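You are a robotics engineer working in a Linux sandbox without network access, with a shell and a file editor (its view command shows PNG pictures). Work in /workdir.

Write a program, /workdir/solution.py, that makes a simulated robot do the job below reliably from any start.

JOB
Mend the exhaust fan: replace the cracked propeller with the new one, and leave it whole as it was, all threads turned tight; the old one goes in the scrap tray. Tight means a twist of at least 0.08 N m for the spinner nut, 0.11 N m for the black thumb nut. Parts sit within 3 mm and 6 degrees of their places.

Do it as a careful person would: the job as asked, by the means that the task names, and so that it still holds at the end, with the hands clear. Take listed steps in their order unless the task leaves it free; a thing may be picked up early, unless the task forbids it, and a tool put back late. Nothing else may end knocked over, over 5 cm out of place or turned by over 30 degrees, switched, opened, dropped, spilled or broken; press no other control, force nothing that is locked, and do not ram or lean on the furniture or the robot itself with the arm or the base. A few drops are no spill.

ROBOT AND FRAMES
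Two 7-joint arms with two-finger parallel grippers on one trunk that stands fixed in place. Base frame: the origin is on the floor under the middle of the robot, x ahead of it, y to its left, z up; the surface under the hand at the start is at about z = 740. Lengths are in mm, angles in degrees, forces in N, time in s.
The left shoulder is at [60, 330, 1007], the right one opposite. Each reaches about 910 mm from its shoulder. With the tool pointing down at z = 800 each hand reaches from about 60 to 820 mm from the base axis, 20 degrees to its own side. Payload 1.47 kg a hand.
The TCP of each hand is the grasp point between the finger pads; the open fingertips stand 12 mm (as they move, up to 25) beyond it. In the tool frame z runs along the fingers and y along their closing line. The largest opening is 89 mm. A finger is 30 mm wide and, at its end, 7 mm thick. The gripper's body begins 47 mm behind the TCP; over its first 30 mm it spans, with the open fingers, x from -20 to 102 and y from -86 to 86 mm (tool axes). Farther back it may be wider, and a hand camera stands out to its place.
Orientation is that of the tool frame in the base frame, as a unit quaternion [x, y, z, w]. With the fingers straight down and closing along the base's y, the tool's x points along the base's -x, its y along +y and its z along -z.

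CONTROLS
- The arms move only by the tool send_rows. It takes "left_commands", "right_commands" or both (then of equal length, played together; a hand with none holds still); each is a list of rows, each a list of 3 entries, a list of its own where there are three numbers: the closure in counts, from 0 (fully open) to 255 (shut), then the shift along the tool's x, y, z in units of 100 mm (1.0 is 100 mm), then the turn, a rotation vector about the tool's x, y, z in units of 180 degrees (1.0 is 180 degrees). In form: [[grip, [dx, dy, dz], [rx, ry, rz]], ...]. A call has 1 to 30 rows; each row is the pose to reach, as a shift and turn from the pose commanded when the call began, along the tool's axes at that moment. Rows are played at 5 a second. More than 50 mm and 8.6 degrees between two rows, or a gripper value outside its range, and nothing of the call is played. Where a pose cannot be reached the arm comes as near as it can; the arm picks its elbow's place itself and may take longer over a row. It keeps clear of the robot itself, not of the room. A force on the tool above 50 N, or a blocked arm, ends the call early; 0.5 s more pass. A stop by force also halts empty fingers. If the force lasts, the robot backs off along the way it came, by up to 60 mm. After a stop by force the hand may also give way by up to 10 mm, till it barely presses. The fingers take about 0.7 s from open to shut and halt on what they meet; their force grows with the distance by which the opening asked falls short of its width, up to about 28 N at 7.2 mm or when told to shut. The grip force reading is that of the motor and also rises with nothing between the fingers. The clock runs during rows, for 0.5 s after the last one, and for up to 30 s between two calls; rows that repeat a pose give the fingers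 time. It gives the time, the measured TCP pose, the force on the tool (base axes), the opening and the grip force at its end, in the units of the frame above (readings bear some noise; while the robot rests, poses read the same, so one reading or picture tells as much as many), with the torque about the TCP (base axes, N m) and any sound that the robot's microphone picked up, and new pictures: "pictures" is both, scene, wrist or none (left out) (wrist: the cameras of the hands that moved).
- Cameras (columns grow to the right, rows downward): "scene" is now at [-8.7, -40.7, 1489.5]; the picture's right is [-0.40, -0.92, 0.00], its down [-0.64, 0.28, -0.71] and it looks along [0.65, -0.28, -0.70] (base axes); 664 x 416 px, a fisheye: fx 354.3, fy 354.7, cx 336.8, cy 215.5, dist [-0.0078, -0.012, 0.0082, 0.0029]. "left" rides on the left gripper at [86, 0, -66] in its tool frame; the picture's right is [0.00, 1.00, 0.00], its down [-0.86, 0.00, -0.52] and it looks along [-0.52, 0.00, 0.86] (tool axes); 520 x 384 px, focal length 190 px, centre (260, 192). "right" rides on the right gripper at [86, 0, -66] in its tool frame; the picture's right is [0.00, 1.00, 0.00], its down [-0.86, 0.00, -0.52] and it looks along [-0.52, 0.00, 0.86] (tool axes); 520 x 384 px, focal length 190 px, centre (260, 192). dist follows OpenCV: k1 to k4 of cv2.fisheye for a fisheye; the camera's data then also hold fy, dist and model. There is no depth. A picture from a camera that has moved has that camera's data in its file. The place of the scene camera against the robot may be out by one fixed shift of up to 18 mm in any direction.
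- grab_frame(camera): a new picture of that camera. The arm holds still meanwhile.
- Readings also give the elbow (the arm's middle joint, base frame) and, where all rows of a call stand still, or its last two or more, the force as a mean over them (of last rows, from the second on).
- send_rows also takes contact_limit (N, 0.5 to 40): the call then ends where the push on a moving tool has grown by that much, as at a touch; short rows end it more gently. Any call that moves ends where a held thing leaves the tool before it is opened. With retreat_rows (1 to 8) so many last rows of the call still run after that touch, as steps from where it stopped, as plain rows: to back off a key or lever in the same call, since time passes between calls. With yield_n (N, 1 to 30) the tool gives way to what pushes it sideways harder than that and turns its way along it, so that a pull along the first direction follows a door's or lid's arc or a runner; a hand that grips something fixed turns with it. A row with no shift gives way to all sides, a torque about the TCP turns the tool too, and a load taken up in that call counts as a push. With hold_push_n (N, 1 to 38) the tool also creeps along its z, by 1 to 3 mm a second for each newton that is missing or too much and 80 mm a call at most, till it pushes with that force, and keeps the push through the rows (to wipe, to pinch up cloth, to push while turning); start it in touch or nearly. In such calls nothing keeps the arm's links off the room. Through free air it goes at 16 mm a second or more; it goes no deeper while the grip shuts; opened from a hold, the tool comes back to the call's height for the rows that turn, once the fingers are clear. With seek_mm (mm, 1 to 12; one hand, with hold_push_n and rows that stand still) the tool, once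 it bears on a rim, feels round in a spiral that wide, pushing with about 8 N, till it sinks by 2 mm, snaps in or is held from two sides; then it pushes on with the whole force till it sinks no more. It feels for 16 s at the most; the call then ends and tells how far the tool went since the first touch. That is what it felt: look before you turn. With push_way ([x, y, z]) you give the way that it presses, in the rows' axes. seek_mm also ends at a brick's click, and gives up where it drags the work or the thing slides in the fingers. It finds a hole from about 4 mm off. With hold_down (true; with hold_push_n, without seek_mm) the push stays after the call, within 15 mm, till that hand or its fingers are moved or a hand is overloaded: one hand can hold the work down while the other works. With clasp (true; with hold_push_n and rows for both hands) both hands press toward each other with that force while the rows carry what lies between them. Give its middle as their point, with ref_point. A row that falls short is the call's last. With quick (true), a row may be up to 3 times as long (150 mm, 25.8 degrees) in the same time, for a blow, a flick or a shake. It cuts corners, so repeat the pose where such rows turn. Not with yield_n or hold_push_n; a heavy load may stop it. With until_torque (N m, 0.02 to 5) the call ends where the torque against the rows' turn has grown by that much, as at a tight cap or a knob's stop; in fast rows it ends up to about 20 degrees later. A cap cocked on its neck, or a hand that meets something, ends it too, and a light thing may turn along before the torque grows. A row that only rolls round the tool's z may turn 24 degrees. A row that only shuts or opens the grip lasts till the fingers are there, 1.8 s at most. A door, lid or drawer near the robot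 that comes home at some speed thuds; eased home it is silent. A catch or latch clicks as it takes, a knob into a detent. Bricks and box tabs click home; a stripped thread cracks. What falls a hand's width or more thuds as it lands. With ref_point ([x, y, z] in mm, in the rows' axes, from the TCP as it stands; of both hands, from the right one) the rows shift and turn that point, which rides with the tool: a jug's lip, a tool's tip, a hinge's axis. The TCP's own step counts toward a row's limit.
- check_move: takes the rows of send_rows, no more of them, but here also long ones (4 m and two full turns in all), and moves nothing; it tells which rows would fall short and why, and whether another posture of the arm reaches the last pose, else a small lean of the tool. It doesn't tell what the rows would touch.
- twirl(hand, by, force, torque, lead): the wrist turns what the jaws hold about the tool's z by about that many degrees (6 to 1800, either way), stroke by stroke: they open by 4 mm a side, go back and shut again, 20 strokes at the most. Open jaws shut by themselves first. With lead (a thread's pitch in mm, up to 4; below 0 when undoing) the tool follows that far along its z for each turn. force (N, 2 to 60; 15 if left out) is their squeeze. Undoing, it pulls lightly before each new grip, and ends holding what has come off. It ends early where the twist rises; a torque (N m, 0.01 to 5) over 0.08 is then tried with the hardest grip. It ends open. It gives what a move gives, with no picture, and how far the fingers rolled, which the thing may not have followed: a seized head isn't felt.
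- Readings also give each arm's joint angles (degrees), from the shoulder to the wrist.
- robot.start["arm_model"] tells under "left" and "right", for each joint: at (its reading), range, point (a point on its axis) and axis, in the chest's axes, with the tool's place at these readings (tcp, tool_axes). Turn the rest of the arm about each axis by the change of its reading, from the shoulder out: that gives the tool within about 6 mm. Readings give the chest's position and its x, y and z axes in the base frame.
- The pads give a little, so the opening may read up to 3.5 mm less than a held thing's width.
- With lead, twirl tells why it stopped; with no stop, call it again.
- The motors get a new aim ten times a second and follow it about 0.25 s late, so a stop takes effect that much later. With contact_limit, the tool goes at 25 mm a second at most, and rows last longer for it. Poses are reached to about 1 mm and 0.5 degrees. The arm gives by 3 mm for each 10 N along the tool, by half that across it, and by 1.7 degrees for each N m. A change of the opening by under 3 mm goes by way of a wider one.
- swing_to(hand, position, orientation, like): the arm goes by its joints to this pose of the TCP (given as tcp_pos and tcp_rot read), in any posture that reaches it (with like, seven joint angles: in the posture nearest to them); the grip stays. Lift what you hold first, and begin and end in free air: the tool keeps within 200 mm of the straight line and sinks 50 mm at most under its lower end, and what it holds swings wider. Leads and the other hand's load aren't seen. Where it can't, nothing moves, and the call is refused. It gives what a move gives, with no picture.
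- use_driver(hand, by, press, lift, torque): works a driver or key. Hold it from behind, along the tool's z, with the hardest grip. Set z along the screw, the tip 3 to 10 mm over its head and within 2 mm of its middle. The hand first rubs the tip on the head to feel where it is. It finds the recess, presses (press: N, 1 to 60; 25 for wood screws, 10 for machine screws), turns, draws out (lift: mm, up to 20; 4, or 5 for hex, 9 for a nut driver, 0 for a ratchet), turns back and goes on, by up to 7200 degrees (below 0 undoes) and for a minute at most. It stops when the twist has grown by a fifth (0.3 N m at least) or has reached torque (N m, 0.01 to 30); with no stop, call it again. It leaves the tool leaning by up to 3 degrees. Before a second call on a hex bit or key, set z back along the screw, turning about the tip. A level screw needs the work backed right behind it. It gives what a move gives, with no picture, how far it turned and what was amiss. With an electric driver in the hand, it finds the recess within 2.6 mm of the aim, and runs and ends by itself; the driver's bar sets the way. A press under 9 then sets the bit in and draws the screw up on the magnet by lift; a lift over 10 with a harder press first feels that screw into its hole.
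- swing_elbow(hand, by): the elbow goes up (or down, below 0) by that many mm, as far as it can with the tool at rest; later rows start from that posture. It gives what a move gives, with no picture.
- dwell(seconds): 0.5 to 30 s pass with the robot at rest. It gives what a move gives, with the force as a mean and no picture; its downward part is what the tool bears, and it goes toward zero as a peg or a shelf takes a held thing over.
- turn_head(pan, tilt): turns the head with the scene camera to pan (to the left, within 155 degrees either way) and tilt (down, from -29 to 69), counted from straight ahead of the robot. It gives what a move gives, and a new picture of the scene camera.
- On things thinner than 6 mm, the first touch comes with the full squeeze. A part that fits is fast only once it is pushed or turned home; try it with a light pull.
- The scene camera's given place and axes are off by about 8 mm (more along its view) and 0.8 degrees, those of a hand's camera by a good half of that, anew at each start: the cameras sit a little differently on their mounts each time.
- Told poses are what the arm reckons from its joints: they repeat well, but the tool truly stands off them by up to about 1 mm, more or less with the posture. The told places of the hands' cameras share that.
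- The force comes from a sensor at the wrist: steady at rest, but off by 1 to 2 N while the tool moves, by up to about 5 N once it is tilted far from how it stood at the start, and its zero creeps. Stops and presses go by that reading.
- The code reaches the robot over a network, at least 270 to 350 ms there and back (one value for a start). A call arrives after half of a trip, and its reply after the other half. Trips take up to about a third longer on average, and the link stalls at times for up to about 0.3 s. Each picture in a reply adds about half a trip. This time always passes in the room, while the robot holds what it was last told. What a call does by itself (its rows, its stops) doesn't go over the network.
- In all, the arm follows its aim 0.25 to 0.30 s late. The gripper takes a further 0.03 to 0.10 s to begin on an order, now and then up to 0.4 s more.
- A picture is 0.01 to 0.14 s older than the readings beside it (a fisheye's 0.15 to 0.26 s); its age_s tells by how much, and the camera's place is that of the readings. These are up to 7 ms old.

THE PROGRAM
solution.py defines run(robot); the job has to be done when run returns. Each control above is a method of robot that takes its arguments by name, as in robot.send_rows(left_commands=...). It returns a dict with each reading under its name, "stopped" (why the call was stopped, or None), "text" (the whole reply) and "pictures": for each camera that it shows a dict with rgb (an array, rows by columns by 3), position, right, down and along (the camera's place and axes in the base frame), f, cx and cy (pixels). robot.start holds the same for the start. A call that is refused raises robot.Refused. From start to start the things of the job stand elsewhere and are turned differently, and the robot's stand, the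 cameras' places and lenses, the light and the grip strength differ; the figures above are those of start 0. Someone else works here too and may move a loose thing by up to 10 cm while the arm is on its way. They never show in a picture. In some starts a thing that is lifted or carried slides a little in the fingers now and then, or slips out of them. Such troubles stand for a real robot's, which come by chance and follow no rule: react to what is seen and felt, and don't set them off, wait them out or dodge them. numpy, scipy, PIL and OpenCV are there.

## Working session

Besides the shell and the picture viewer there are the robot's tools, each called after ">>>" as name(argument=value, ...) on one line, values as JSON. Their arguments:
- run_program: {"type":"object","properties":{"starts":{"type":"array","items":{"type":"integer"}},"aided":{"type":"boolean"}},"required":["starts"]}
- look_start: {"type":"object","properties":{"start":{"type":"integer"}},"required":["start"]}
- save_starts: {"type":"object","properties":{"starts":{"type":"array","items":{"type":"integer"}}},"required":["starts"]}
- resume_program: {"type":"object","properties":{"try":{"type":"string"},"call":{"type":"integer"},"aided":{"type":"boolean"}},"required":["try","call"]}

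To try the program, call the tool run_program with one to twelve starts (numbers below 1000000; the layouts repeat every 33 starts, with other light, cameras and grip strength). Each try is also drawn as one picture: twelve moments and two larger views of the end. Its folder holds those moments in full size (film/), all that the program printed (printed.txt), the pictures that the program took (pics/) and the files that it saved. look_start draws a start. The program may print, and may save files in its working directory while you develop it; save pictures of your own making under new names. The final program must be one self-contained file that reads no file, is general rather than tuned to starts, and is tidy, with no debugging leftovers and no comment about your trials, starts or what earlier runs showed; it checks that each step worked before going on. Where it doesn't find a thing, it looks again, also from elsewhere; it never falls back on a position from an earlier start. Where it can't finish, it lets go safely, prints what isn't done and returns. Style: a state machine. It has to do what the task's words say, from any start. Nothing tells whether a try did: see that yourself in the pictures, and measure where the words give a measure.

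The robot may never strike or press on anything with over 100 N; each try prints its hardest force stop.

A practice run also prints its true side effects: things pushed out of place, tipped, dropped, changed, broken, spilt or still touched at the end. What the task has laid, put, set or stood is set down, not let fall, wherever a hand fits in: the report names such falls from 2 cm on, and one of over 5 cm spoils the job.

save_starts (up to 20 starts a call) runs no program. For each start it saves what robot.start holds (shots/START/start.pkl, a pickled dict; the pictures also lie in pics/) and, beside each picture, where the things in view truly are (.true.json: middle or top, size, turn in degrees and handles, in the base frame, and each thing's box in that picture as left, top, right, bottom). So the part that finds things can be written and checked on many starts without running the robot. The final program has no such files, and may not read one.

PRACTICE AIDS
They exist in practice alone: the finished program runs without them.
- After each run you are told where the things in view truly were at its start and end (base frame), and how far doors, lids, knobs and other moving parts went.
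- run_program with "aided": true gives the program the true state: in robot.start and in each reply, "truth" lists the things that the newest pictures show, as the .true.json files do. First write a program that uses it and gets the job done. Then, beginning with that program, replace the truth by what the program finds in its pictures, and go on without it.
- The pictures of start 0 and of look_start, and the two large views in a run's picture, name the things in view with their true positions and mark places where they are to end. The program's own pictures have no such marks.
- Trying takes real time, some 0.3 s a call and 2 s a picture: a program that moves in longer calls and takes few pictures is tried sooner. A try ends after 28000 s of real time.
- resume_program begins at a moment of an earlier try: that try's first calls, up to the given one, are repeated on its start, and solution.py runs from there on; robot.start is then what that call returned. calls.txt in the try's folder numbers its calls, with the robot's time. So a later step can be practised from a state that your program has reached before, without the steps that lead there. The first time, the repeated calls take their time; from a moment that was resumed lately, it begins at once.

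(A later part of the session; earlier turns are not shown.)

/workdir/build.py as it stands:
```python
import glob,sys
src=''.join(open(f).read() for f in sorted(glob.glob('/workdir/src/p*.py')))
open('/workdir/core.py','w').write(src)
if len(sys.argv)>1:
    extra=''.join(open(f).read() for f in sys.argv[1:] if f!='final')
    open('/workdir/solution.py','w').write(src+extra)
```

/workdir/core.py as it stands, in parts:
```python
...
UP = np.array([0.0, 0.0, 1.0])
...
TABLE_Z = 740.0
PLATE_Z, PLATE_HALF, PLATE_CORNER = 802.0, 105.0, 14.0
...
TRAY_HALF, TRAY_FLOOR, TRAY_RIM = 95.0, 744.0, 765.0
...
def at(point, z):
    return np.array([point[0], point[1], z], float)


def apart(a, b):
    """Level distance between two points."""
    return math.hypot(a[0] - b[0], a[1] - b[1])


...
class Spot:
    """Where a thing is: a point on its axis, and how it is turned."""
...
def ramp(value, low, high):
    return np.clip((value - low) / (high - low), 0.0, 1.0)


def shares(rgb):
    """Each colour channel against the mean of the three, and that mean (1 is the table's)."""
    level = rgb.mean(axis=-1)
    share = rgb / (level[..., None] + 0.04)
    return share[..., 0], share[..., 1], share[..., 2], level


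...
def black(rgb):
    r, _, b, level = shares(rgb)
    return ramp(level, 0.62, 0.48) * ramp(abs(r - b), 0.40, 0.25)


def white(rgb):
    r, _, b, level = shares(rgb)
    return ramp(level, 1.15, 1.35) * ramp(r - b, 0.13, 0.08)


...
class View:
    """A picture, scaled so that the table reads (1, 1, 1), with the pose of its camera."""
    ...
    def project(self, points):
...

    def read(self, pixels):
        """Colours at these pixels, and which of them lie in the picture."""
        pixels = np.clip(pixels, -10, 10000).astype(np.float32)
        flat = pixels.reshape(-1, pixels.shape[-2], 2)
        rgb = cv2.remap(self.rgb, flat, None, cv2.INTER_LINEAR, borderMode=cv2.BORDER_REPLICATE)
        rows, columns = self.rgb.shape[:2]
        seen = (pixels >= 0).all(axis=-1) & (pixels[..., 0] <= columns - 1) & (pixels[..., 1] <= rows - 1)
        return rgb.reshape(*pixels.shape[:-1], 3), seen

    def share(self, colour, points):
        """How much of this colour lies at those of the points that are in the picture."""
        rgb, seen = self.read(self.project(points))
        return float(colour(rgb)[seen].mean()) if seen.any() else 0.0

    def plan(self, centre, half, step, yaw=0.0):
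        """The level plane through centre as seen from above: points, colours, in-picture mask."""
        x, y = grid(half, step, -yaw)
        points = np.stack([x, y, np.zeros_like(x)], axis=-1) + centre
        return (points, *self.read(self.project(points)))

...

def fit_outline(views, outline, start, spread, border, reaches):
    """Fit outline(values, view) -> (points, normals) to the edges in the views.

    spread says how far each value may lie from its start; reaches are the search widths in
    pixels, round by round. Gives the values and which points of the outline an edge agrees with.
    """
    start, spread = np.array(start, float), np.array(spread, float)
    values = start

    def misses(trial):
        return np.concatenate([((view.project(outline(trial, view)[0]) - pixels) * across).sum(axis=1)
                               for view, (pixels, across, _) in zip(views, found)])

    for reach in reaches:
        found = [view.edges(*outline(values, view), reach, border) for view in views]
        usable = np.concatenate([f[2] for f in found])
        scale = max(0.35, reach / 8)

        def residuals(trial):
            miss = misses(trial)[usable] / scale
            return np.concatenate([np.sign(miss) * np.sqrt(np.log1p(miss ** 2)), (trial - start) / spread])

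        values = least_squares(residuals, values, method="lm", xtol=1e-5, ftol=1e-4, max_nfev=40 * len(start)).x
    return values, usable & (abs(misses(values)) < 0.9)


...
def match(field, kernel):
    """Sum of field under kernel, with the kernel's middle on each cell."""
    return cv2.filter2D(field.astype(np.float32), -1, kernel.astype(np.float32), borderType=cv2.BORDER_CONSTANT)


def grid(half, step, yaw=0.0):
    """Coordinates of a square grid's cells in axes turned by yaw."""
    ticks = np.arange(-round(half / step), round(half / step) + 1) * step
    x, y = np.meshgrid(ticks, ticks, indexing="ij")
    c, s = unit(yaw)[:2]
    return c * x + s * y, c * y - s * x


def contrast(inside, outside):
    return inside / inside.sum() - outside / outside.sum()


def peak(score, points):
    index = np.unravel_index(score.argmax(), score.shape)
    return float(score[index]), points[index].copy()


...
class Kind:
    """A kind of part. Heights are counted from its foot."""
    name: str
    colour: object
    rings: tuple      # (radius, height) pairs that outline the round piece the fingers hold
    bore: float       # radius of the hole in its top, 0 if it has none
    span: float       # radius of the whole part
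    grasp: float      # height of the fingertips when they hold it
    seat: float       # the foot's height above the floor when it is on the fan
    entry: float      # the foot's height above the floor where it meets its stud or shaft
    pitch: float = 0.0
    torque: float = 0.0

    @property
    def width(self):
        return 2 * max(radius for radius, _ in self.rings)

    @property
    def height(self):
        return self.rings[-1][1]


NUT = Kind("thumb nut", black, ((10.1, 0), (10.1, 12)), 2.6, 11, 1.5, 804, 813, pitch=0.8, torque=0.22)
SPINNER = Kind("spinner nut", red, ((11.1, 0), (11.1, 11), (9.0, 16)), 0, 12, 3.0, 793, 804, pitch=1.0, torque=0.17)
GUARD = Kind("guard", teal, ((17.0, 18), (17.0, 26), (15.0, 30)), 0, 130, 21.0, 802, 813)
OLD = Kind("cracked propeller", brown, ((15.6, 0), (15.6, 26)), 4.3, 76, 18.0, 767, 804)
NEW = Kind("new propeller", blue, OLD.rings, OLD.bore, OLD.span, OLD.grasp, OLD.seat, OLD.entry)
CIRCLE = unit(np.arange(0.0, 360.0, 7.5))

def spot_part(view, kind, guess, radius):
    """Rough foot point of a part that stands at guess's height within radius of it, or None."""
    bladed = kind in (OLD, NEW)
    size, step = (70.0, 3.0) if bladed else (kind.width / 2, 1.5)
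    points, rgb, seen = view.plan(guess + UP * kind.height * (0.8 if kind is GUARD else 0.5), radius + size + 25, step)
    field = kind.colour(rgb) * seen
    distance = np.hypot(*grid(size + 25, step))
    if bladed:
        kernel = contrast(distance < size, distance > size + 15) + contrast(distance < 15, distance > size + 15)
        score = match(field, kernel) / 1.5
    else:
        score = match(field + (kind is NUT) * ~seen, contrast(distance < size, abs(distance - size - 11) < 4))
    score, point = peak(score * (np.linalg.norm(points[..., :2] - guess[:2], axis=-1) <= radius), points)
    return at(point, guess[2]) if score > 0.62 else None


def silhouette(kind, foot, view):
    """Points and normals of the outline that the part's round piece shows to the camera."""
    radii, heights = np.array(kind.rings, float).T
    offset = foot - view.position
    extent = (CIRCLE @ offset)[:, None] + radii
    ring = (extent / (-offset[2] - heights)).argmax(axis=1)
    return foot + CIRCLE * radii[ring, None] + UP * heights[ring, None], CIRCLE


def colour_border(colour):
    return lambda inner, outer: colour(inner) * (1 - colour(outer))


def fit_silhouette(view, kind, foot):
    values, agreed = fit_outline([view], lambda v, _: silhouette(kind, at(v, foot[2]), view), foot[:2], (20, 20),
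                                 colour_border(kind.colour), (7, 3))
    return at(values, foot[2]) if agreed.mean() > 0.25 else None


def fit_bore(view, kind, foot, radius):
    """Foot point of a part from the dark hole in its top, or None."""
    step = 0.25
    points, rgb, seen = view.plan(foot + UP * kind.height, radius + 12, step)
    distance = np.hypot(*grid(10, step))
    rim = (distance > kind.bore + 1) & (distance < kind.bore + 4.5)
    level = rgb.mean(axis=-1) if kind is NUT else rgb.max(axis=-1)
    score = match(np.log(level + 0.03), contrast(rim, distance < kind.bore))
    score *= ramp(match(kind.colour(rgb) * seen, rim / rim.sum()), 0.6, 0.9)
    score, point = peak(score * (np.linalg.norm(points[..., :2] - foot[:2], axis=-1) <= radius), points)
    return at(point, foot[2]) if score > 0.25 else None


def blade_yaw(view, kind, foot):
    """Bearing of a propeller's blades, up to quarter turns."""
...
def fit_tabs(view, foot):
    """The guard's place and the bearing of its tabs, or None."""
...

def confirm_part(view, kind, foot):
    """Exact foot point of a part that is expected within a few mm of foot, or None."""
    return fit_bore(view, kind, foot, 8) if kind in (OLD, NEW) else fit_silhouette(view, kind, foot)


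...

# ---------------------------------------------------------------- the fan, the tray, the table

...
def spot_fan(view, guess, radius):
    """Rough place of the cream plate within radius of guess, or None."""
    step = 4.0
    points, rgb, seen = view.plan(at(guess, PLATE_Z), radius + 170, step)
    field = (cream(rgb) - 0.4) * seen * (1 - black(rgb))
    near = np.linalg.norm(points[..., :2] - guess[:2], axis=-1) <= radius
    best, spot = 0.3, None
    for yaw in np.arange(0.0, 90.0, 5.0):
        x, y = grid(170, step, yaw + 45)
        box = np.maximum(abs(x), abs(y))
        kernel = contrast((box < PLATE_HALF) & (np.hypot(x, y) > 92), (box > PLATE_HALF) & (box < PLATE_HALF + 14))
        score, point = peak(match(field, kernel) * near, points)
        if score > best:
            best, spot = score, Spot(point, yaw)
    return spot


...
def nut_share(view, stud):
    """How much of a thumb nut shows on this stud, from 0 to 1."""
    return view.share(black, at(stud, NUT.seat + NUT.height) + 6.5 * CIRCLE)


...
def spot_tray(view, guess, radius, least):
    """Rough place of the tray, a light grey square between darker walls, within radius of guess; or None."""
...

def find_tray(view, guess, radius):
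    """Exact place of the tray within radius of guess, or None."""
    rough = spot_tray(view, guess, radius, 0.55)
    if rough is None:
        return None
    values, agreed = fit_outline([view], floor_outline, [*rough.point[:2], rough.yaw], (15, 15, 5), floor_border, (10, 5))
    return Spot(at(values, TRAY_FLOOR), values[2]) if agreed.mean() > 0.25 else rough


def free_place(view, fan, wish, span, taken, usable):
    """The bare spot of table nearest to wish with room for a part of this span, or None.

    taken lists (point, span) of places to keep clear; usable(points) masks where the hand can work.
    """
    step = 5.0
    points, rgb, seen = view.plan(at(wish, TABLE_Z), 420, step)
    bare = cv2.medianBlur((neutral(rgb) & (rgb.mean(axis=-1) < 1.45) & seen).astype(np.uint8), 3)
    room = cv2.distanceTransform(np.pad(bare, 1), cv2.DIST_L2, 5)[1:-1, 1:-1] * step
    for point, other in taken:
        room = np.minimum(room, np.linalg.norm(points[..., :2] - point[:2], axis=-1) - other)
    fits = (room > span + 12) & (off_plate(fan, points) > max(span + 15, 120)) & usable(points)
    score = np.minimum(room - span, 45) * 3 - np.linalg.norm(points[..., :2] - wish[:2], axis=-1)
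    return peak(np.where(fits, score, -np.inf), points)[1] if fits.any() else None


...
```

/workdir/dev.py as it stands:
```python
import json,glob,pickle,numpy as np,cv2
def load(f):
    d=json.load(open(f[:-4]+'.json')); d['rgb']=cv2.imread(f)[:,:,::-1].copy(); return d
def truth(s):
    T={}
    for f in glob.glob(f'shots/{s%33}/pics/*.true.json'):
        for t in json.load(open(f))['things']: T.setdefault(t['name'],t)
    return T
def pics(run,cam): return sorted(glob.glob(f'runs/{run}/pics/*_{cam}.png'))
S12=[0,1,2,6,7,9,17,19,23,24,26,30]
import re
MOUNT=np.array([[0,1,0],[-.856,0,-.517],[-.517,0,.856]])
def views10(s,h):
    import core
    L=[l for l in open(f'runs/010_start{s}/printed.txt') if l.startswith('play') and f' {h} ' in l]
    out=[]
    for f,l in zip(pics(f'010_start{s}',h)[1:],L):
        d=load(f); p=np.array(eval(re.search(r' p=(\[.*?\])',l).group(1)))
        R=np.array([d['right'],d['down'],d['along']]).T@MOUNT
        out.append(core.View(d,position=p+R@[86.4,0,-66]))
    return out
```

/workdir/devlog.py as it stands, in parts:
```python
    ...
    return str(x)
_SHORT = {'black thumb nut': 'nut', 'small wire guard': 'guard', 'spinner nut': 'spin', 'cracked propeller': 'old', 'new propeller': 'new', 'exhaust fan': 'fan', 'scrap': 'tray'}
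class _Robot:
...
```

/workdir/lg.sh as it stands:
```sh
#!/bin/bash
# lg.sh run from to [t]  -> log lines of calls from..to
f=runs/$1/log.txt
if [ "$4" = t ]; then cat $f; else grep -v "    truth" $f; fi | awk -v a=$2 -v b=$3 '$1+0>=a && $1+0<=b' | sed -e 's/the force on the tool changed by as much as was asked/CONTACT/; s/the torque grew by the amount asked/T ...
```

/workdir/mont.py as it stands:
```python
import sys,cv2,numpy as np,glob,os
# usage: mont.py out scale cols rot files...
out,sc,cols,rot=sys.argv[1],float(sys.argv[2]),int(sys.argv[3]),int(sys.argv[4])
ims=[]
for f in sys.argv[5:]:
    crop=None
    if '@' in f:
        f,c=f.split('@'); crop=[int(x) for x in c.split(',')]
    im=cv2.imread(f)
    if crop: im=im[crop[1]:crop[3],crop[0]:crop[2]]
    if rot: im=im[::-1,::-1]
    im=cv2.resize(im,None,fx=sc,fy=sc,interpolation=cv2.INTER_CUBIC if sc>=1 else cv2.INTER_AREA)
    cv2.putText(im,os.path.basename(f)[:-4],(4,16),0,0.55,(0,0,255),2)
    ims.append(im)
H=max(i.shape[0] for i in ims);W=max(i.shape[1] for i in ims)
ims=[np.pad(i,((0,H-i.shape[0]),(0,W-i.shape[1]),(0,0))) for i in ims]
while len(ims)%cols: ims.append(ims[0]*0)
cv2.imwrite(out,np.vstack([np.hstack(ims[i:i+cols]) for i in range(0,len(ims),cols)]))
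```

```bash
cd /workdir && python3 - <<'E'
import pickle,numpy as np
np.set_printoptions(precision=2,suppress=True,linewidth=200)
s=pickle.load(open('shots/0/start.pkl','rb'))
m=s['arm_model']
for h in ('left','right'):
    d=m[h]; print(h, type(d), d.keys() if isinstance(d,dict) else '')
    print(d)
E
ls runs/012_start1/film; sed -n 124,131p runs/012_start1/calls.txt
```

```text
left <class 'dict'> dict_keys(['at', 'range', 'point', 'axis', 'slides', 'tcp', 'tool_axes'])
{'at': [51.7, -27.83, -16.43, 117.96, -7.57, 88.91, -142.74], 'range': [[-175.0, 175.0], [-116.0, 118.0], [-175.0, 175.0], [-3.0, 181.0], [-175.0, 175.0], [-95.0, 178.0], [-175.0, 175.0]], 'point': [[60.0, 330.0, 0.0], [60.0, 330.0, 0.0], [-24.8, 437.3, 259.1], [14.5, 411.6, 282.6], [294.5, 211.7, 352.9], [294.5, 211.7, 352.9], [355.0, 165.7, 255.9]], 'axis': [[0.0, 0.0, -1.0], [0.7848, 0.6198, 0.0], [0.2893, -0.3664, -0.8843], [0.5977, 0.7908, -0.1321], [-0.7961, 0.6049, 0.0192], [0.605, 0.7962, -0.0003], [0.0003, 0.0001, 1.0]], 'slides': [False, False, False, False, False, False, False], 'tcp': [354.9, 165.7, 106.1], 'tool_axes': [[-1.0, -0.0005, 0.0003], [-0.0005, 1.0, -0.0001], [-0.0003, -0.0001, -1.0]]}
right <class 'dict'> dict_keys(['at', 'range', 'point', 'axis', 'slides', 'tcp', 'tool_axes'])
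{'at': [46.71, -14.83, -8.38, 110.33, -2.17, 84.32, -141.17], 'range': [[-175.0, 175.0], [-116.0, 118.0], [-175.0, 175.0], [-3.0, 181.0], [-175.0, 175.0], [-95.0, 178.0], [-175.0, 175.0]], 'point': [[60.0, -330.0, 0.0], [60.0, -330.0, 0.0], [8.6, -384.6, 283.2], [48.6, -353.3, 296.5], [321.9, -137.1, 339.9], [321.9, -137.1, 339.9], [381.2, -89.4, 242.9]], 'axis': [[0.0, 0.0, 1.0], [-0.7279, 0.6857, 0.0], [-0.1755, -0.1863, 0.9667], [-0.6236, 0.7809, 0.0373], [0.7753, 0.6239, -0.0984], [-0.6269, 0.7791, -0.0003], [0.0006, 0.0001, -1.0]], 'slides': [False, False, False, False, False, False, False], 'tcp': [381.2, -89.4, 93.1], 'tool_axes': [[-1.0, 0.0001, -0.0006], [0.0001, 1.0, 0.0001], [0.0006, 0.0001, -1.0]]}
00_0s.png
01_23s.png
02_65s.png
03_95s.png
04_138s.png
05_181s.png
06_260s.png
07_322s.png
08_441s.png
09_546s.png
10_717s.png
11_733s.png
124 421.8 s send_rows
125 425.6 s send_rows
126 427.3 s send_rows
127 429.0 s send_rows
128 430.9 s swing_to
129 436.4 s send_rows
130 440.7 s send_rows
131 445.0 s send_rows
```

```bash
cd /workdir && python3 - <<'E'
import re,glob,numpy as np
from collections import defaultdict
P=defaultdict(list)
for f in glob.glob('runs/012_*/log.txt'):
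    prev=None
    for l in open(f):
        m=re.match(r' *(\d+) +[\d.]+ +(\w+) ([lr]) n(\d+) <.*?> e\[(\S+) (\S+) (\S+)\] F\[(\S+) (\S+) (\S+)\]',l)
        if not m: continue
        e=np.array([float(m.group(i)) for i in (5,6,7)]); name=m.group(2)
        ok=name in('look','move','grasp','feel','turn_back') and abs(e[:2]).max()<3
        if ok and prev and prev[2]==m.group(3): P[(prev[0],name)].append((prev[1][:2],e[:2]))
        prev=(name,e,m.group(3)) if ok else None
for k,v in P.items():
    a=np.array([x[0] for x in v]).ravel(); b=np.array([x[1] for x in v]).ravel()
    if len(a)>16: print(k,len(a),'sd %.2f %.2f slope %.2f'%(a.std(),b.std(),(a@b)/(a@a)))
E
ls runs/012_start17/pics | grep png | tail -4
```

```text
('look', 'look') 116 sd 0.55 0.49 slope -0.08
('look', 'turn_back') 30 sd 0.53 0.41 slope -0.21
('turn_back', 'grasp') 30 sd 0.41 0.46 slope -0.53
('grasp', 'feel') 54 sd 0.44 0.46 slope -0.70
('feel', 'move') 42 sd 0.63 0.63 slope 0.40
('move', 'feel') 48 sd 0.54 0.45 slope -0.36
('look', 'grasp') 24 sd 0.52 0.43 slope -0.09
('look', 'move') 18 sd 0.62 0.38 slope 0.02
146_right.png
152_right.png
156_right.png
157_scene.png
```

```bash
cd /workdir && ls runs/012_start1/pics | grep right.png | paste -sd' '; python3 mont.py v/a.png 1 3 0 runs/012_start17/pics/152_right.png runs/012_start17/pics/146_right.png runs/012_start17/pics/157_scene.png $(ls runs/012_start2/pics/*right.png | tail -6 | head -3)
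```

```text
000_right.png 163_right.png 164_right.png 166_right.png 167_right.png 168_right.png 173_right.png 178_right.png 179_right.png 180_right.png 186_right.png 193_right.png
```

View /workdir/v/a.png

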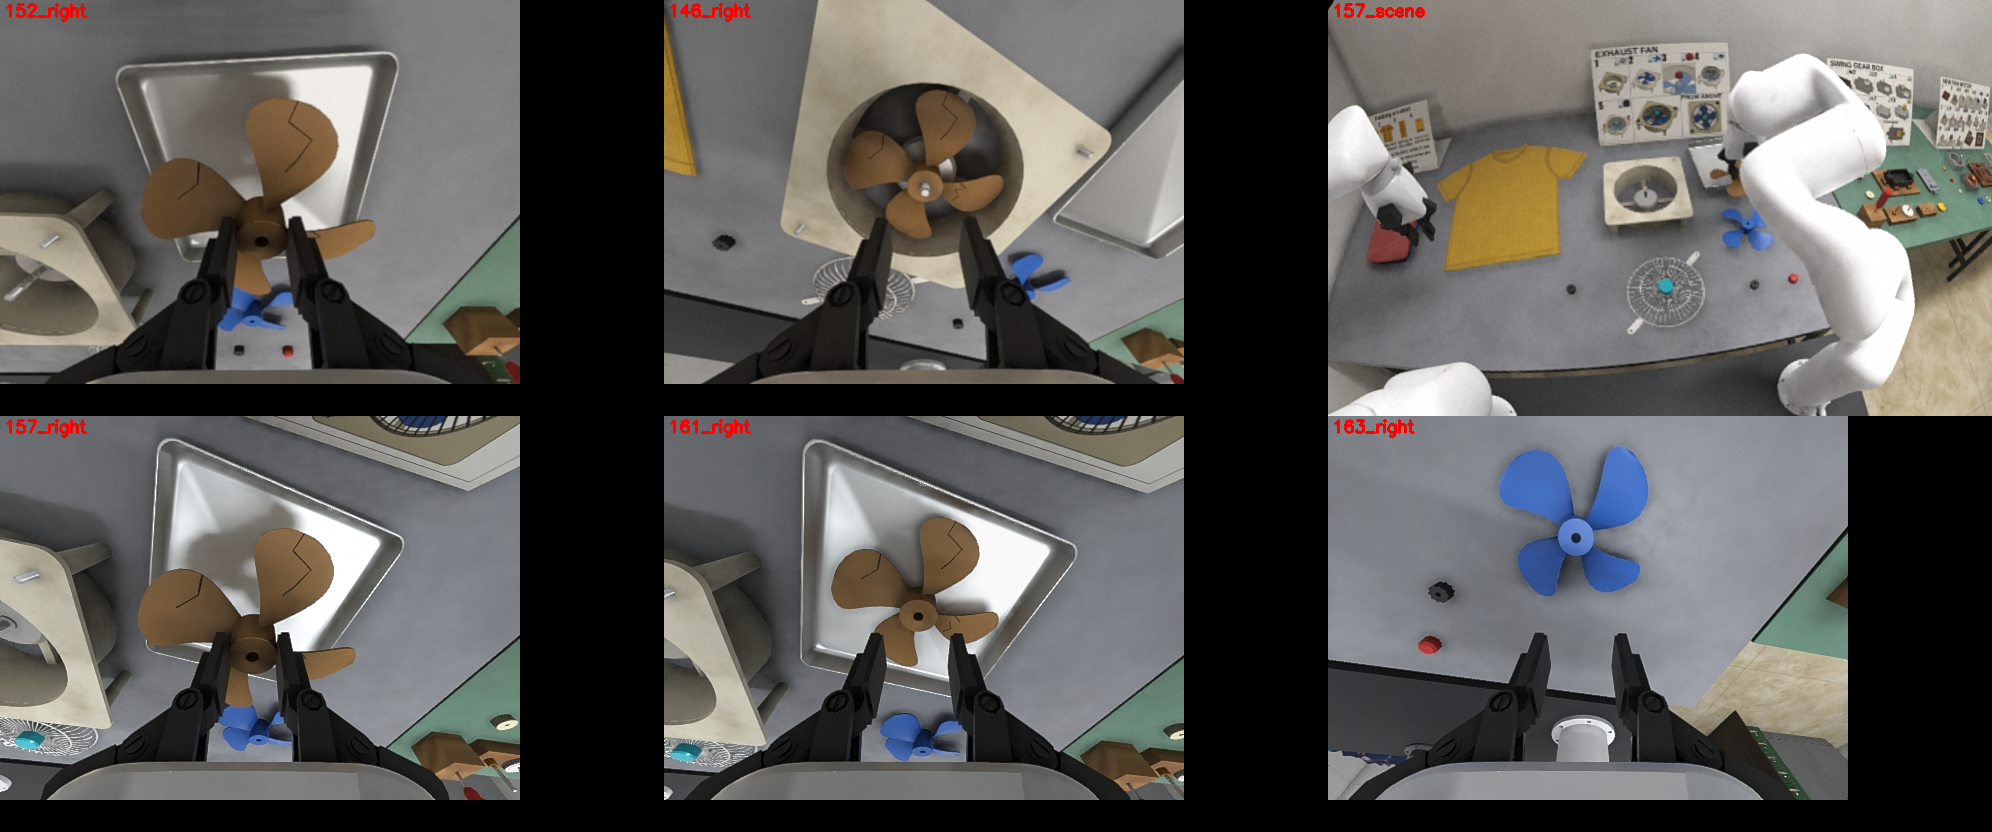

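```bash
cd /workdir && cat >> dev.py <<'E'

def looks(run):
    """{call: (View, info, file)} for the logged hand pictures of a run"""
    import core
    V=pickle.load(open(f'runs/{run}/views.pkl','rb')); out={}
    for h in ('left','right'):
        fs=[(f,json.load(open(f[:-4]+'.json'))) for f in pics(run,h)]
        for c,v in V.items():
            if v['arm']!=h: continue
            best=min(fs,key=lambda x: np.linalg.norm(np.array(x[1]['position'])-v['told'][0])+100*np.abs(np.array([x[1][k] for k in('right','down','along')])-v['told'][1]).sum()+0.001*abs(int(x[0].split('/')[-1].split('_')[0])-c))
            d=load(best[0]); w=core.View(d,*v['told'],v['grey']); w.position,w.axes=v['position'],v['axes']
            if 'opening' in v: w.opening=v['opening']
            out[c]=(w,v,best[0])
    return dict(sorted(out.items()))
def tr(info,name): return [np.array(t.get('centre',t.get('top')),float) for t in (info['truth'] or []) if t['name']==name]
E
cat > t9.py <<'E'
from dev import *; import core
from core import *
tiles=[]
for run in sorted(glob.glob('runs/012_*')):
    run=run[5:]
    for c,(w,info,f) in looks(run).items():
        for n in tr(info,'black thumb nut'):
            px=w.project(n); d=np.linalg.norm(n-w.position)
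            if d<300 and 30<px[0]<490 and 20<px[1]<215 and not info['hold']:
                pts,rgb,seen=w.plan(n+UP*6,22,0.5)
                r=np.hypot(*grid(22,0.5)); lv=rgb.mean(-1)
                face=lv[(r>4.5)&(r<7.5)]; ring=lv[(r>14)&(r<20)]
                im=cv2.resize((np.clip(rgb*110,0,255)).astype(np.uint8)[:,:,::-1],(110,110))
                cv2.putText(im,'%.2f/%.2f'%(np.median(face),np.median(ring)),(2,10),0,0.35,(0,0,255),1)
                cv2.putText(im,'%s:%d d%d'%(run[9:],c,d),(2,105),0,0.35,(0,0,255),1)
                tiles.append(im)
print(len(tiles)); tiles=tiles[:112]
while len(tiles)%14: tiles.append(tiles[0]*0)
cv2.imwrite('v/a.png',np.vstack([np.hstack(tiles[i:i+14]) for i in range(0,len(tiles),14)]))
E
python3 t9.py
```

```text
56
```

View /workdir/v/a.png

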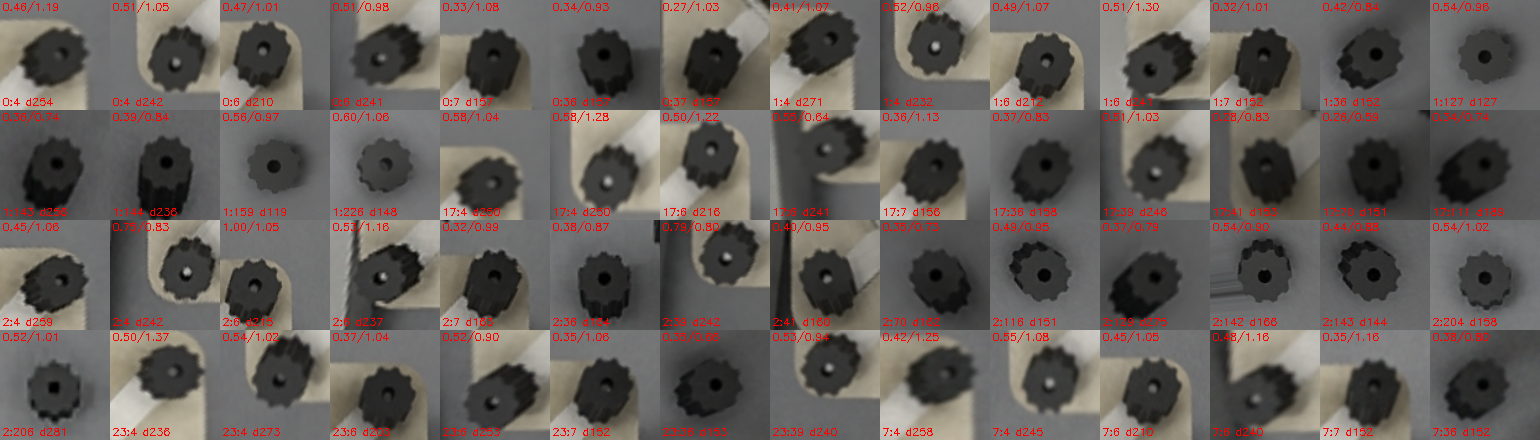

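```bash
cd /workdir && grep -l "out of reach" runs/00*/printed.txt runs/010*/printed.txt | head; grep -h -A2 "out of reach" runs/00[1-9]*/printed.txt | cut -c1-330 | head -12; W=600 ./lg.sh 012_start2 207 207 | head -1;  W=400 ./lg.sh 012_start1 153 153; python3 - <<'E'
import pickle
s=pickle.load(open('/workdir/shots/0/start.pkl','rb'))
print([k for k in s.keys()])
E
```

```text
runs/009_start0/printed.txt
move err=[31.1, 59.3, -1.0] a=8.52 left t=374.9 p=[452.1, -107.7, 899.0] yaw=48.5 F=[-0.3, -0.2, 0.2] T=[0.01, -0.04, 0.02] w=42.4 g=0.0 J7=-48.1 ['left hand out of reach, approached as far as the arm can: row 9 (row 9: joint 1 at its end (1 is at the shoulder); short by 29.0 mm and 4.0 degrees)']
move err=[31.7, 59.9, -1.7] a=8.57 left t=376.6 p=[452.7, -107.1, 801.3] yaw=48.6 F=[-0.3, 0.0, 0.1] T=[-0.01, -0.05, 0.02] w=42.4 g=0.0 J7=-45.8 
move err=[32.2, 59.6, -1.4] a=8.57 left t=378.2 p=[453.2, -107.4, 781.6] yaw=48.6 F=[-0.5, -0.1, 0.2] T=[0.0, -0.07, 0.01] w=42.4 g=0.1 J7=-45.4 
 207  670.0   look l n11 <[196.7 375.0 808.1] 199.0 0> e[6.9 -2.4 4.8] F[0.2 0.0 0.3] Tz-0.01 w44.8 J1/7=30/50 ['left hand out of reach, approached as far as the arm can: row 9 (row 9: joint 2, 4 at its end (1 is at the shoulder); short by 9.0 mm and 1.0 degrees)']
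 153  513.8   seek r n3 <[647.5 90.6 787.2] 215.8 12> e[-0.2 -0.1 -20.1] F[1.1 1.0 0.7] Tz-0.01 w32.0 J1/7=32/2 ['the right tool went since the first touch: [-0.4, -0.1, -0.2]', 'row 3: it sank and bears again, or is held from two sides']
['stopped', 'text', 'clock', 'left_tcp_pos', 'left_tcp_rot', 'left_wrist_force', 'left_wrist_torque', 'left_gripper_width', 'left_grasp_force', 'left_joint angles', 'left_elbow', 'right_tcp_pos', 'right_tcp_rot', 'right_wrist_force', 'right_wrist_torque', 'right_gripper_width', 'right_grasp_force', 'right_joint angles', 'right_elbow', 'chest position', 'chest axes', 'head pan, tilt', 'pictures', 'arm_model']
```

```bash
cd /workdir && cat > t10.py <<'E'
from dev import *; import core
from core import *
tiles=[]
for run in sorted(glob.glob('runs/012_*')):
    run=run[5:]
    for c,(w,info,f) in looks(run).items():
        for n in tr(info,'spinner nut'):
            px=w.project(n); d=np.linalg.norm(n-w.position)
            g=tr(info,'small wire guard')
            if d<200 and 30<px[0]<490 and 20<px[1]<260 and not (g and apart(g[0],n)<30):
                x,y=px.astype(int); k=6
                im=cv2.resize(w.picture['rgb'][max(y-30,0):y+30,x-30:x+30,::-1],None,fx=k,fy=k,interpolation=cv2.INTER_CUBIC)
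                im=np.pad(im,((0,360-im.shape[0]),(0,0),(0,0)))
                for r,h in SPINNER.rings:
                    for p in w.project(n+UP*(h-8)+r*CIRCLE): cv2.circle(im,tuple(((p-[x-30,max(y-30,0)]+.5)*k).astype(int)),1,(0,255,0),-1)
                cv2.putText(im,'%s:%d d%d'%(run[9:],c,d),(2,15),0,0.5,(0,255,255),1)
                tiles.append(im)
print(len(tiles)); tiles=tiles[:15]
while len(tiles)%5: tiles.append(tiles[0]*0)
cv2.imwrite('v/a.png',np.vstack([np.hstack(tiles[i:i+5]) for i in range(0,len(tiles),5)]))
E
python3 t10.py
```

```text
14
```

View /workdir/v/a.png

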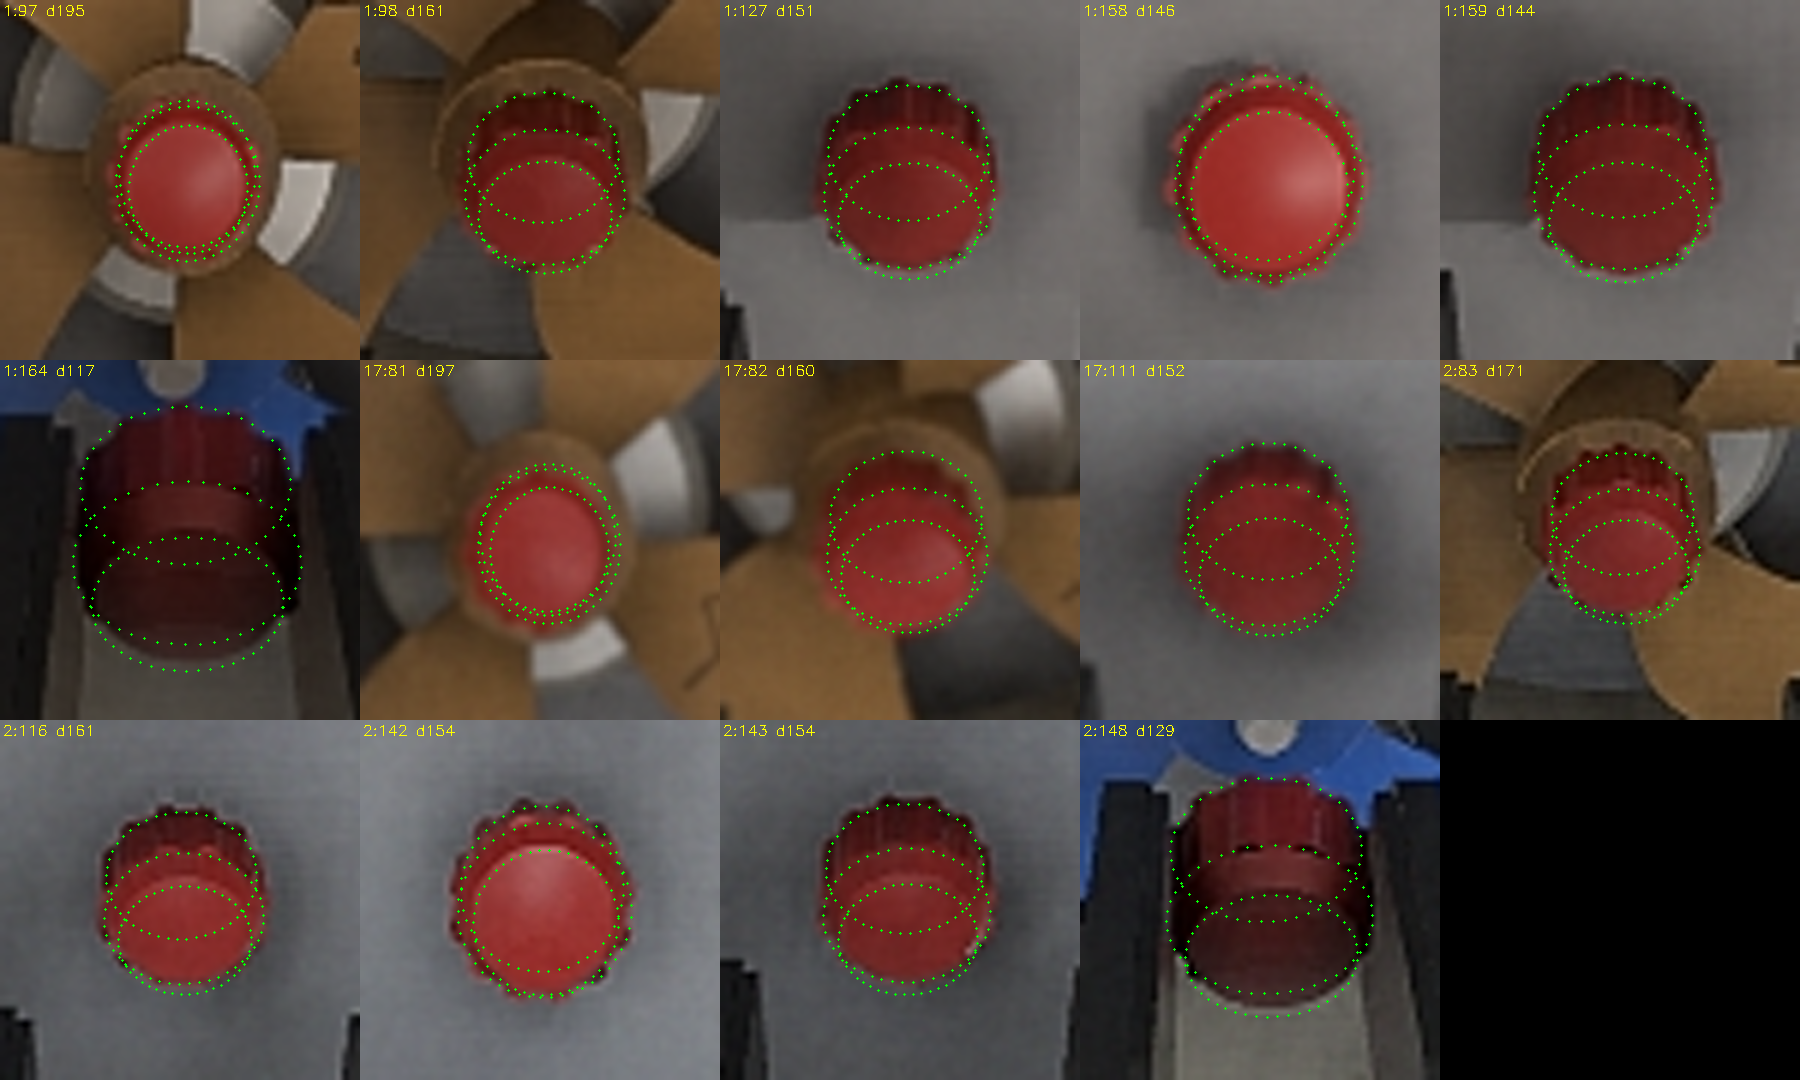

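```bash
cd /workdir && cp -r src src_v1 && python3 - <<'E'
def sub(p, pairs):
    s=open(p).read()
    for a,b in pairs:
        assert s.count(a)==1,(p,a,s.count(a))
        s=s.replace(a,b)
    open(p,'w').write(s)

sub('src/p1_view.py',[
('''def white(rgb):''','''def dark(rgb):
    r, _, b, level = shares(rgb)
    return ramp(level, 0.82, 0.68) * ramp(abs(r - b), 0.30, 0.18)


def white(rgb):'''),
('''    def read(self, pixels):''','''    def behind(self, point, z):
        """Where the line of sight through the point is at this height."""
        sight = point - self.position
        return self.position + sight * (z - self.position[2]) / sight[2]

    def read(self, pixels):'''),
('''def fit_outline(''','''def crossing(views, points):
    """Where the lines of sight through the points meet, and by how much they miss each other."""
    sights = [point - view.position for view, point in zip(views, points)]
    across = [np.eye(3) - np.outer(sight, sight) / (sight @ sight) for sight in sights]
    meeting = np.linalg.solve(sum(across), sum(plane @ point for plane, point in zip(across, points)))
    return meeting, sum(np.linalg.norm(plane @ (meeting - point)) for plane, point in zip(across, points))


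def fit_outline('''),
])

sub('src/p2_find.py',[
('''    @property
    def height(self):
        return self.rings[-1][1]
''','''    @property
    def height(self):
        return self.rings[-1][1]

    @property
    def bladed(self):
        return self.bore > 0 and not self.pitch

    @property
    def mark(self):
        """From the foot to the point by which a picture fixes the part: its hole, or its round piece's middle."""
        return UP * (self.height if self.bladed else (self.rings[0][1] + self.height) / 2)
'''),
('''NUT = Kind("thumb nut", black, ((10.1, 0), (10.1, 12)), 2.6, 11, 1.5, 804, 813, pitch=0.8, torque=0.22)
SPINNER = Kind("spinner nut", red, ((11.1, 0), (11.1, 11), (9.0, 16)), 0, 12, 3.0, 793, 804, pitch=1.0, torque=0.17)''',
'''NUT = Kind("thumb nut", dark, ((10.1, 0), (10.1, 12)), 2.6, 11, 1.5, 804, 813, pitch=0.8, torque=0.19)
SPINNER = Kind("spinner nut", red, ((11.3, 0), (11.3, 10.5), (9.0, 14.3), (3.0, 16)), 0, 12, 3.0, 793, 804, pitch=1.0, torque=0.15)'''),
])
s=open('src/p2_find.py').read()
a=s.index('def spot_part'); b=s.index('def silhouette')
s=s[:a]+'''def propeller_score(kind, rgb, seen, step):
    """How much each cell of a plan looks like the middle of a propeller."""
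    distance = np.hypot(*grid(95, step))
    kernel = contrast(distance < 70, distance > 85) + contrast(distance < 15, distance > 85)
    return match(kind.colour(rgb) * seen, kernel) / 1.5


def knob_score(kind, rgb, seen, step):
    """How much each cell of a plan looks like the middle of a solid round piece that stands out on all sides."""
    radius = kind.width / 2
    x, y = grid(radius + 13, step)
    distance, sector = np.hypot(x, y), np.floor(np.degrees(np.arctan2(y, x)) / 45) % 8
    field = (-2 * np.log(rgb.mean(axis=-1) + 0.05) if kind is NUT else kind.colour(rgb)).astype(np.float32)
    disc = (distance < radius - 2.5) / (distance < radius - 2.5).sum()
    rims = [(distance > radius + 7) & (distance < radius + 13) & (sector == index) for index in range(8)]
    around = np.max([match(field, rim / rim.sum()) for rim in rims], axis=0)
    return (match(cv2.erode(field, np.ones((2, 2))), disc) - around) * ramp(match(kind.colour(rgb) * seen, disc), 0.5, 0.8)


def spot_part(view, kind, guess, radius, others=()):
    """Rough foot point of a part that stands at guess's height within radius of it, or None.

    others are the foot points of like parts that are not the one sought.
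    """
    step, score_of = (3.0, propeller_score) if kind.bladed else (1.5, knob_score)
    middle = guess + (UP * kind.height / 2 if kind.bladed else kind.mark)
    points, rgb, seen = view.plan(middle, radius + (95 if kind.bladed else 30), step)
    allowed = apart(points, guess) <= radius
    for other in others:
        allowed &= apart(points, view.behind(other + kind.mark, middle[2])) > kind.width
    score, point = peak(score_of(kind, rgb, seen, step) * allowed, points)
    return at(point, guess[2]) if score > 0.6 else None


'''+s[b:]
open('src/p2_find.py','w').write(s)
sub('src/p2_find.py',[
('''def colour_border(colour):
    return lambda inner, outer: colour(inner) * (1 - colour(outer))


def fit_silhouette(view, kind, foot):
    values, agreed = fit_outline([view], lambda v, _: silhouette(kind, at(v, foot[2]), view), foot[:2], (20, 20),
                                 colour_border(kind.colour), (7, 3))
''','''def fit_silhouette(view, kind, foot):
    """Foot point of a part from the outline of its round piece, or None."""
    def border(inner, outer):
        if kind is NUT:
            return dark(inner) * ramp(outer.mean(axis=-1) / (inner.mean(axis=-1) + 0.02), 1.15, 1.4) * (1 - black(1.5 * outer))
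        return kind.colour(inner) * (1 - kind.colour(outer))

    values, agreed = fit_outline([view], lambda v, _: silhouette(kind, at(v, foot[2]), view), foot[:2], (20, 20), border, (7, 3))
'''),
('''score * (np.linalg.norm(points[..., :2] - foot[:2], axis=-1) <= radius), points)''','''score * (apart(points, foot) <= radius), points)'''),
('''    near = np.linalg.norm(points[..., :2] - guess[:2], axis=-1) <= radius''','''    near = apart(points, guess) <= radius'''),
('''score * (np.linalg.norm(points[..., :2] - guess[:2], axis=-1) <= radius), points)''','''score * (apart(points, guess) <= radius), points)'''),
('''np.linalg.norm(points[..., :2] - point[:2], axis=-1) - other''','''apart(points, point) - other'''),
('''np.linalg.norm(points[..., :2] - wish[:2], axis=-1)''','''apart(points, wish)'''),
('''view.share(black, at(stud''','''view.share(dark, at(stud'''),
('''def find_tray(view, guess, radius):
    """Exact place of the tray within radius of guess, or None."""
    rough = spot_tray(view, guess, radius, 0.55)
    if rough is None:
        return None
    values, agreed = fit_outline([view], floor_outline, [*rough.point[:2], rough.yaw], (15, 15, 5), floor_border, (10, 5))
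    return Spot(at(values, TRAY_FLOOR), values[2]) if agreed.mean() > 0.25 else rough
''','''def fit_tray(view, tray):
    """Exact place of the tray near where it was, or None unless two sides at right angles agree."""
    values, agreed = fit_outline([view], floor_outline, [*tray.point[:2], tray.yaw], (15, 15, 5), floor_border, (10, 5))
    return Spot(at(values, TRAY_FLOOR), values[2]) if agreed.reshape(2, 2, -1).sum(axis=(0, 2)).min() >= 8 else None


def find_tray(view, guess, radius):
    """Place of the tray within radius of guess, or None."""
    rough = spot_tray(view, guess, radius, 0.55)
    return rough and (fit_tray(view, rough) or rough)
'''),
])
s=open('src/p2_find.py').read()
a=s.index('def confirm_part'); b=s.index('# ---------------------------------------------------------------- the fan, the tray')
s=s[:a]+'''def fit_part(view, kind, foot, radius=8):
    """Exact foot point of a part that stands at foot's height and near it, or None."""
    return fit_bore(view, kind, foot, radius) if kind.bladed else fit_silhouette(view, kind, foot)


def find_part(views, kind, guess, radius, others=()):
    """Exact place of a part near guess, on the table or above it, from two views; or None."""
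    mark = UP * kind.height / 2 if kind.bladed else kind.mark
    for z in (guess[2], TABLE_Z, PLATE_Z + 8):
        feet = [spot_part(view, kind, at(guess, z), radius, others) for view in views]
        if any(foot is None for foot in feet):
            continue
        foot = crossing(views, [foot + mark for foot in feet])[0] - mark
        feet = [fit_part(view, kind, view.behind(foot + kind.mark, foot[2] + kind.mark[2]) - kind.mark, 20) for view in views]
        if any(foot is None for foot in feet):
            continue
        point, miss = crossing(views, [foot + kind.mark for foot in feet])
        foot = point - kind.mark
        if miss < 4 and TABLE_Z - 8 < foot[2] < PLATE_Z + 35:
            break
    else:
        return None
    if foot[2] < TABLE_Z + 3.5:
        foot = np.mean([view.behind(seen + kind.mark, TABLE_Z + kind.mark[2]) for view, seen in zip(views, feet)], axis=0) - kind.mark
    if kind is GUARD:
        tabs = [spot for spot in (fit_tabs(view, foot) for view in views) if spot]
        return Spot(foot, tabs[0].yaw if tabs else None)
    return Spot(foot, blade_yaw(views[0], kind, foot) if kind.bladed else 0.0)


'''+s[b:]
s=s.replace("fit_part(view, kind, view.behind(foot + kind.mark, foot[2] + kind.mark[2]) - kind.mark, 20)","fit_part(view, kind, foot, 20)")
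open('src/p2_find.py','w').write(s)
sub('src/p1_view.py',[('''    """Level distance between two points."""
    return math.hypot(a[0] - b[0], a[1] - b[1])''','''    """Level distance between points."""
    return np.linalg.norm((a - b)[..., :2], axis=-1)''')])
E
python3 build.py && cat > t11.py <<'E'
from dev import *; import core, time
from core import *
NAME={NUT:'black thumb nut',SPINNER:'spinner nut',GUARD:'small wire guard',NEW:'new propeller',OLD:'cracked propeller'}
import sys
for run in sorted(glob.glob('runs/012_*')):
    run=run[5:]
    for c,(w,info,f) in looks(run).items():
      if c<7: continue
      for k in (NUT,SPINNER,GUARD):
        if k is SPINNER and tr(info,NAME[GUARD]) and tr(info,NAME[k]) and apart(tr(info,NAME[GUARD])[0],tr(info,NAME[k])[0])<20: continue
        T=[n-UP*k.height/2 for n in tr(info,NAME[k])]
        for n in T:
            px=w.project(n); d=np.linalg.norm(n-w.position); ang=np.degrees(np.arccos((w.position-n)[2]/d))
            if d<300 and 30<px[0]<490 and 20<px[1]<200 and not info['hold'] and ang<42:
                t=time.time(); g=spot_part(w,k,n+[20,-10,0],130,[o for o in T if o is not n]); t=time.time()-t
                p=None if g is None else fit_part(w,k,g)
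                e=None if p is None else (p-n)[:2].round(1)
                if e is None or abs(e).max()>1.6: print(run,c,k.name,'d%d a%d z%d'%(d,ang,n[2]),None if g is None else (g-n)[:2].round(1),e,'%.2fs'%t)
                else: print('.',end='')
E
python3 t11.py
```

```text
.012_start0 7 guard d152 a25 z802 None None 0.02s
..012_start1 7 guard d149 a25 z802 None None 0.02s
..012_start1 96 guard d174 a28 z740 [-2.5 -2.5] [-0.7 -1.9] 0.02s
..012_start1 127 thumb nut d133 a3 z740 [0.5 5. ] None 0.02s
...012_start1 159 thumb nut d125 a2 z740 [0.5 5. ] [0.3 2.5] 0.02s
......012_start17 38 guard d230 a13 z802 [-1.   3.5] [-1.2  2.7] 0.02s
012_start17 39 thumb nut d251 a32 z804 [2.  3.5] [ 3.8 -0.2] 0.02s
012_start17 39 guard d215 a6 z802 [3.5 0.5] [3.2 1. ] 0.02s
.....012_start17 81 spinner nut d205 a6 z793 [-1.  2.] [-1.7  1.2] 0.02s
...012_start2 7 guard d152 a20 z802 None None 0.02s
.012_start2 38 guard d229 a14 z802 [-2.5 -4. ] [-2.3 -4.9] 0.02s
012_start2 39 thumb nut d247 a30 z804 [-7.  8.] [-6.3  4.2] 0.02s
012_start2 39 guard d216 a7 z802 [-2.5  3.5] [-4.   3.3] 0.02s
012_start2 40 guard d198 a12 z802 [3.5 3.5] [3.5 3.6] 0.02s
..................012_start23 38 guard d230 a14 z802 [ 3.5 -4. ] [ 2.1 -5.2] 0.02s
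012_start23 39 thumb nut d245 a30 z804 [-8.5  3.5] [-5.8  0.8] 0.02s
012_start23 39 guard d214 a6 z802 [-4. -1.] [-4.9 -1.1] 0.02s
012_start23 40 guard d199 a14 z802 [-1.   6.5] [-1.7  5.7] 0.02s
.012_start7 7 guard d147 a25 z802 None None 0.02s
.
```

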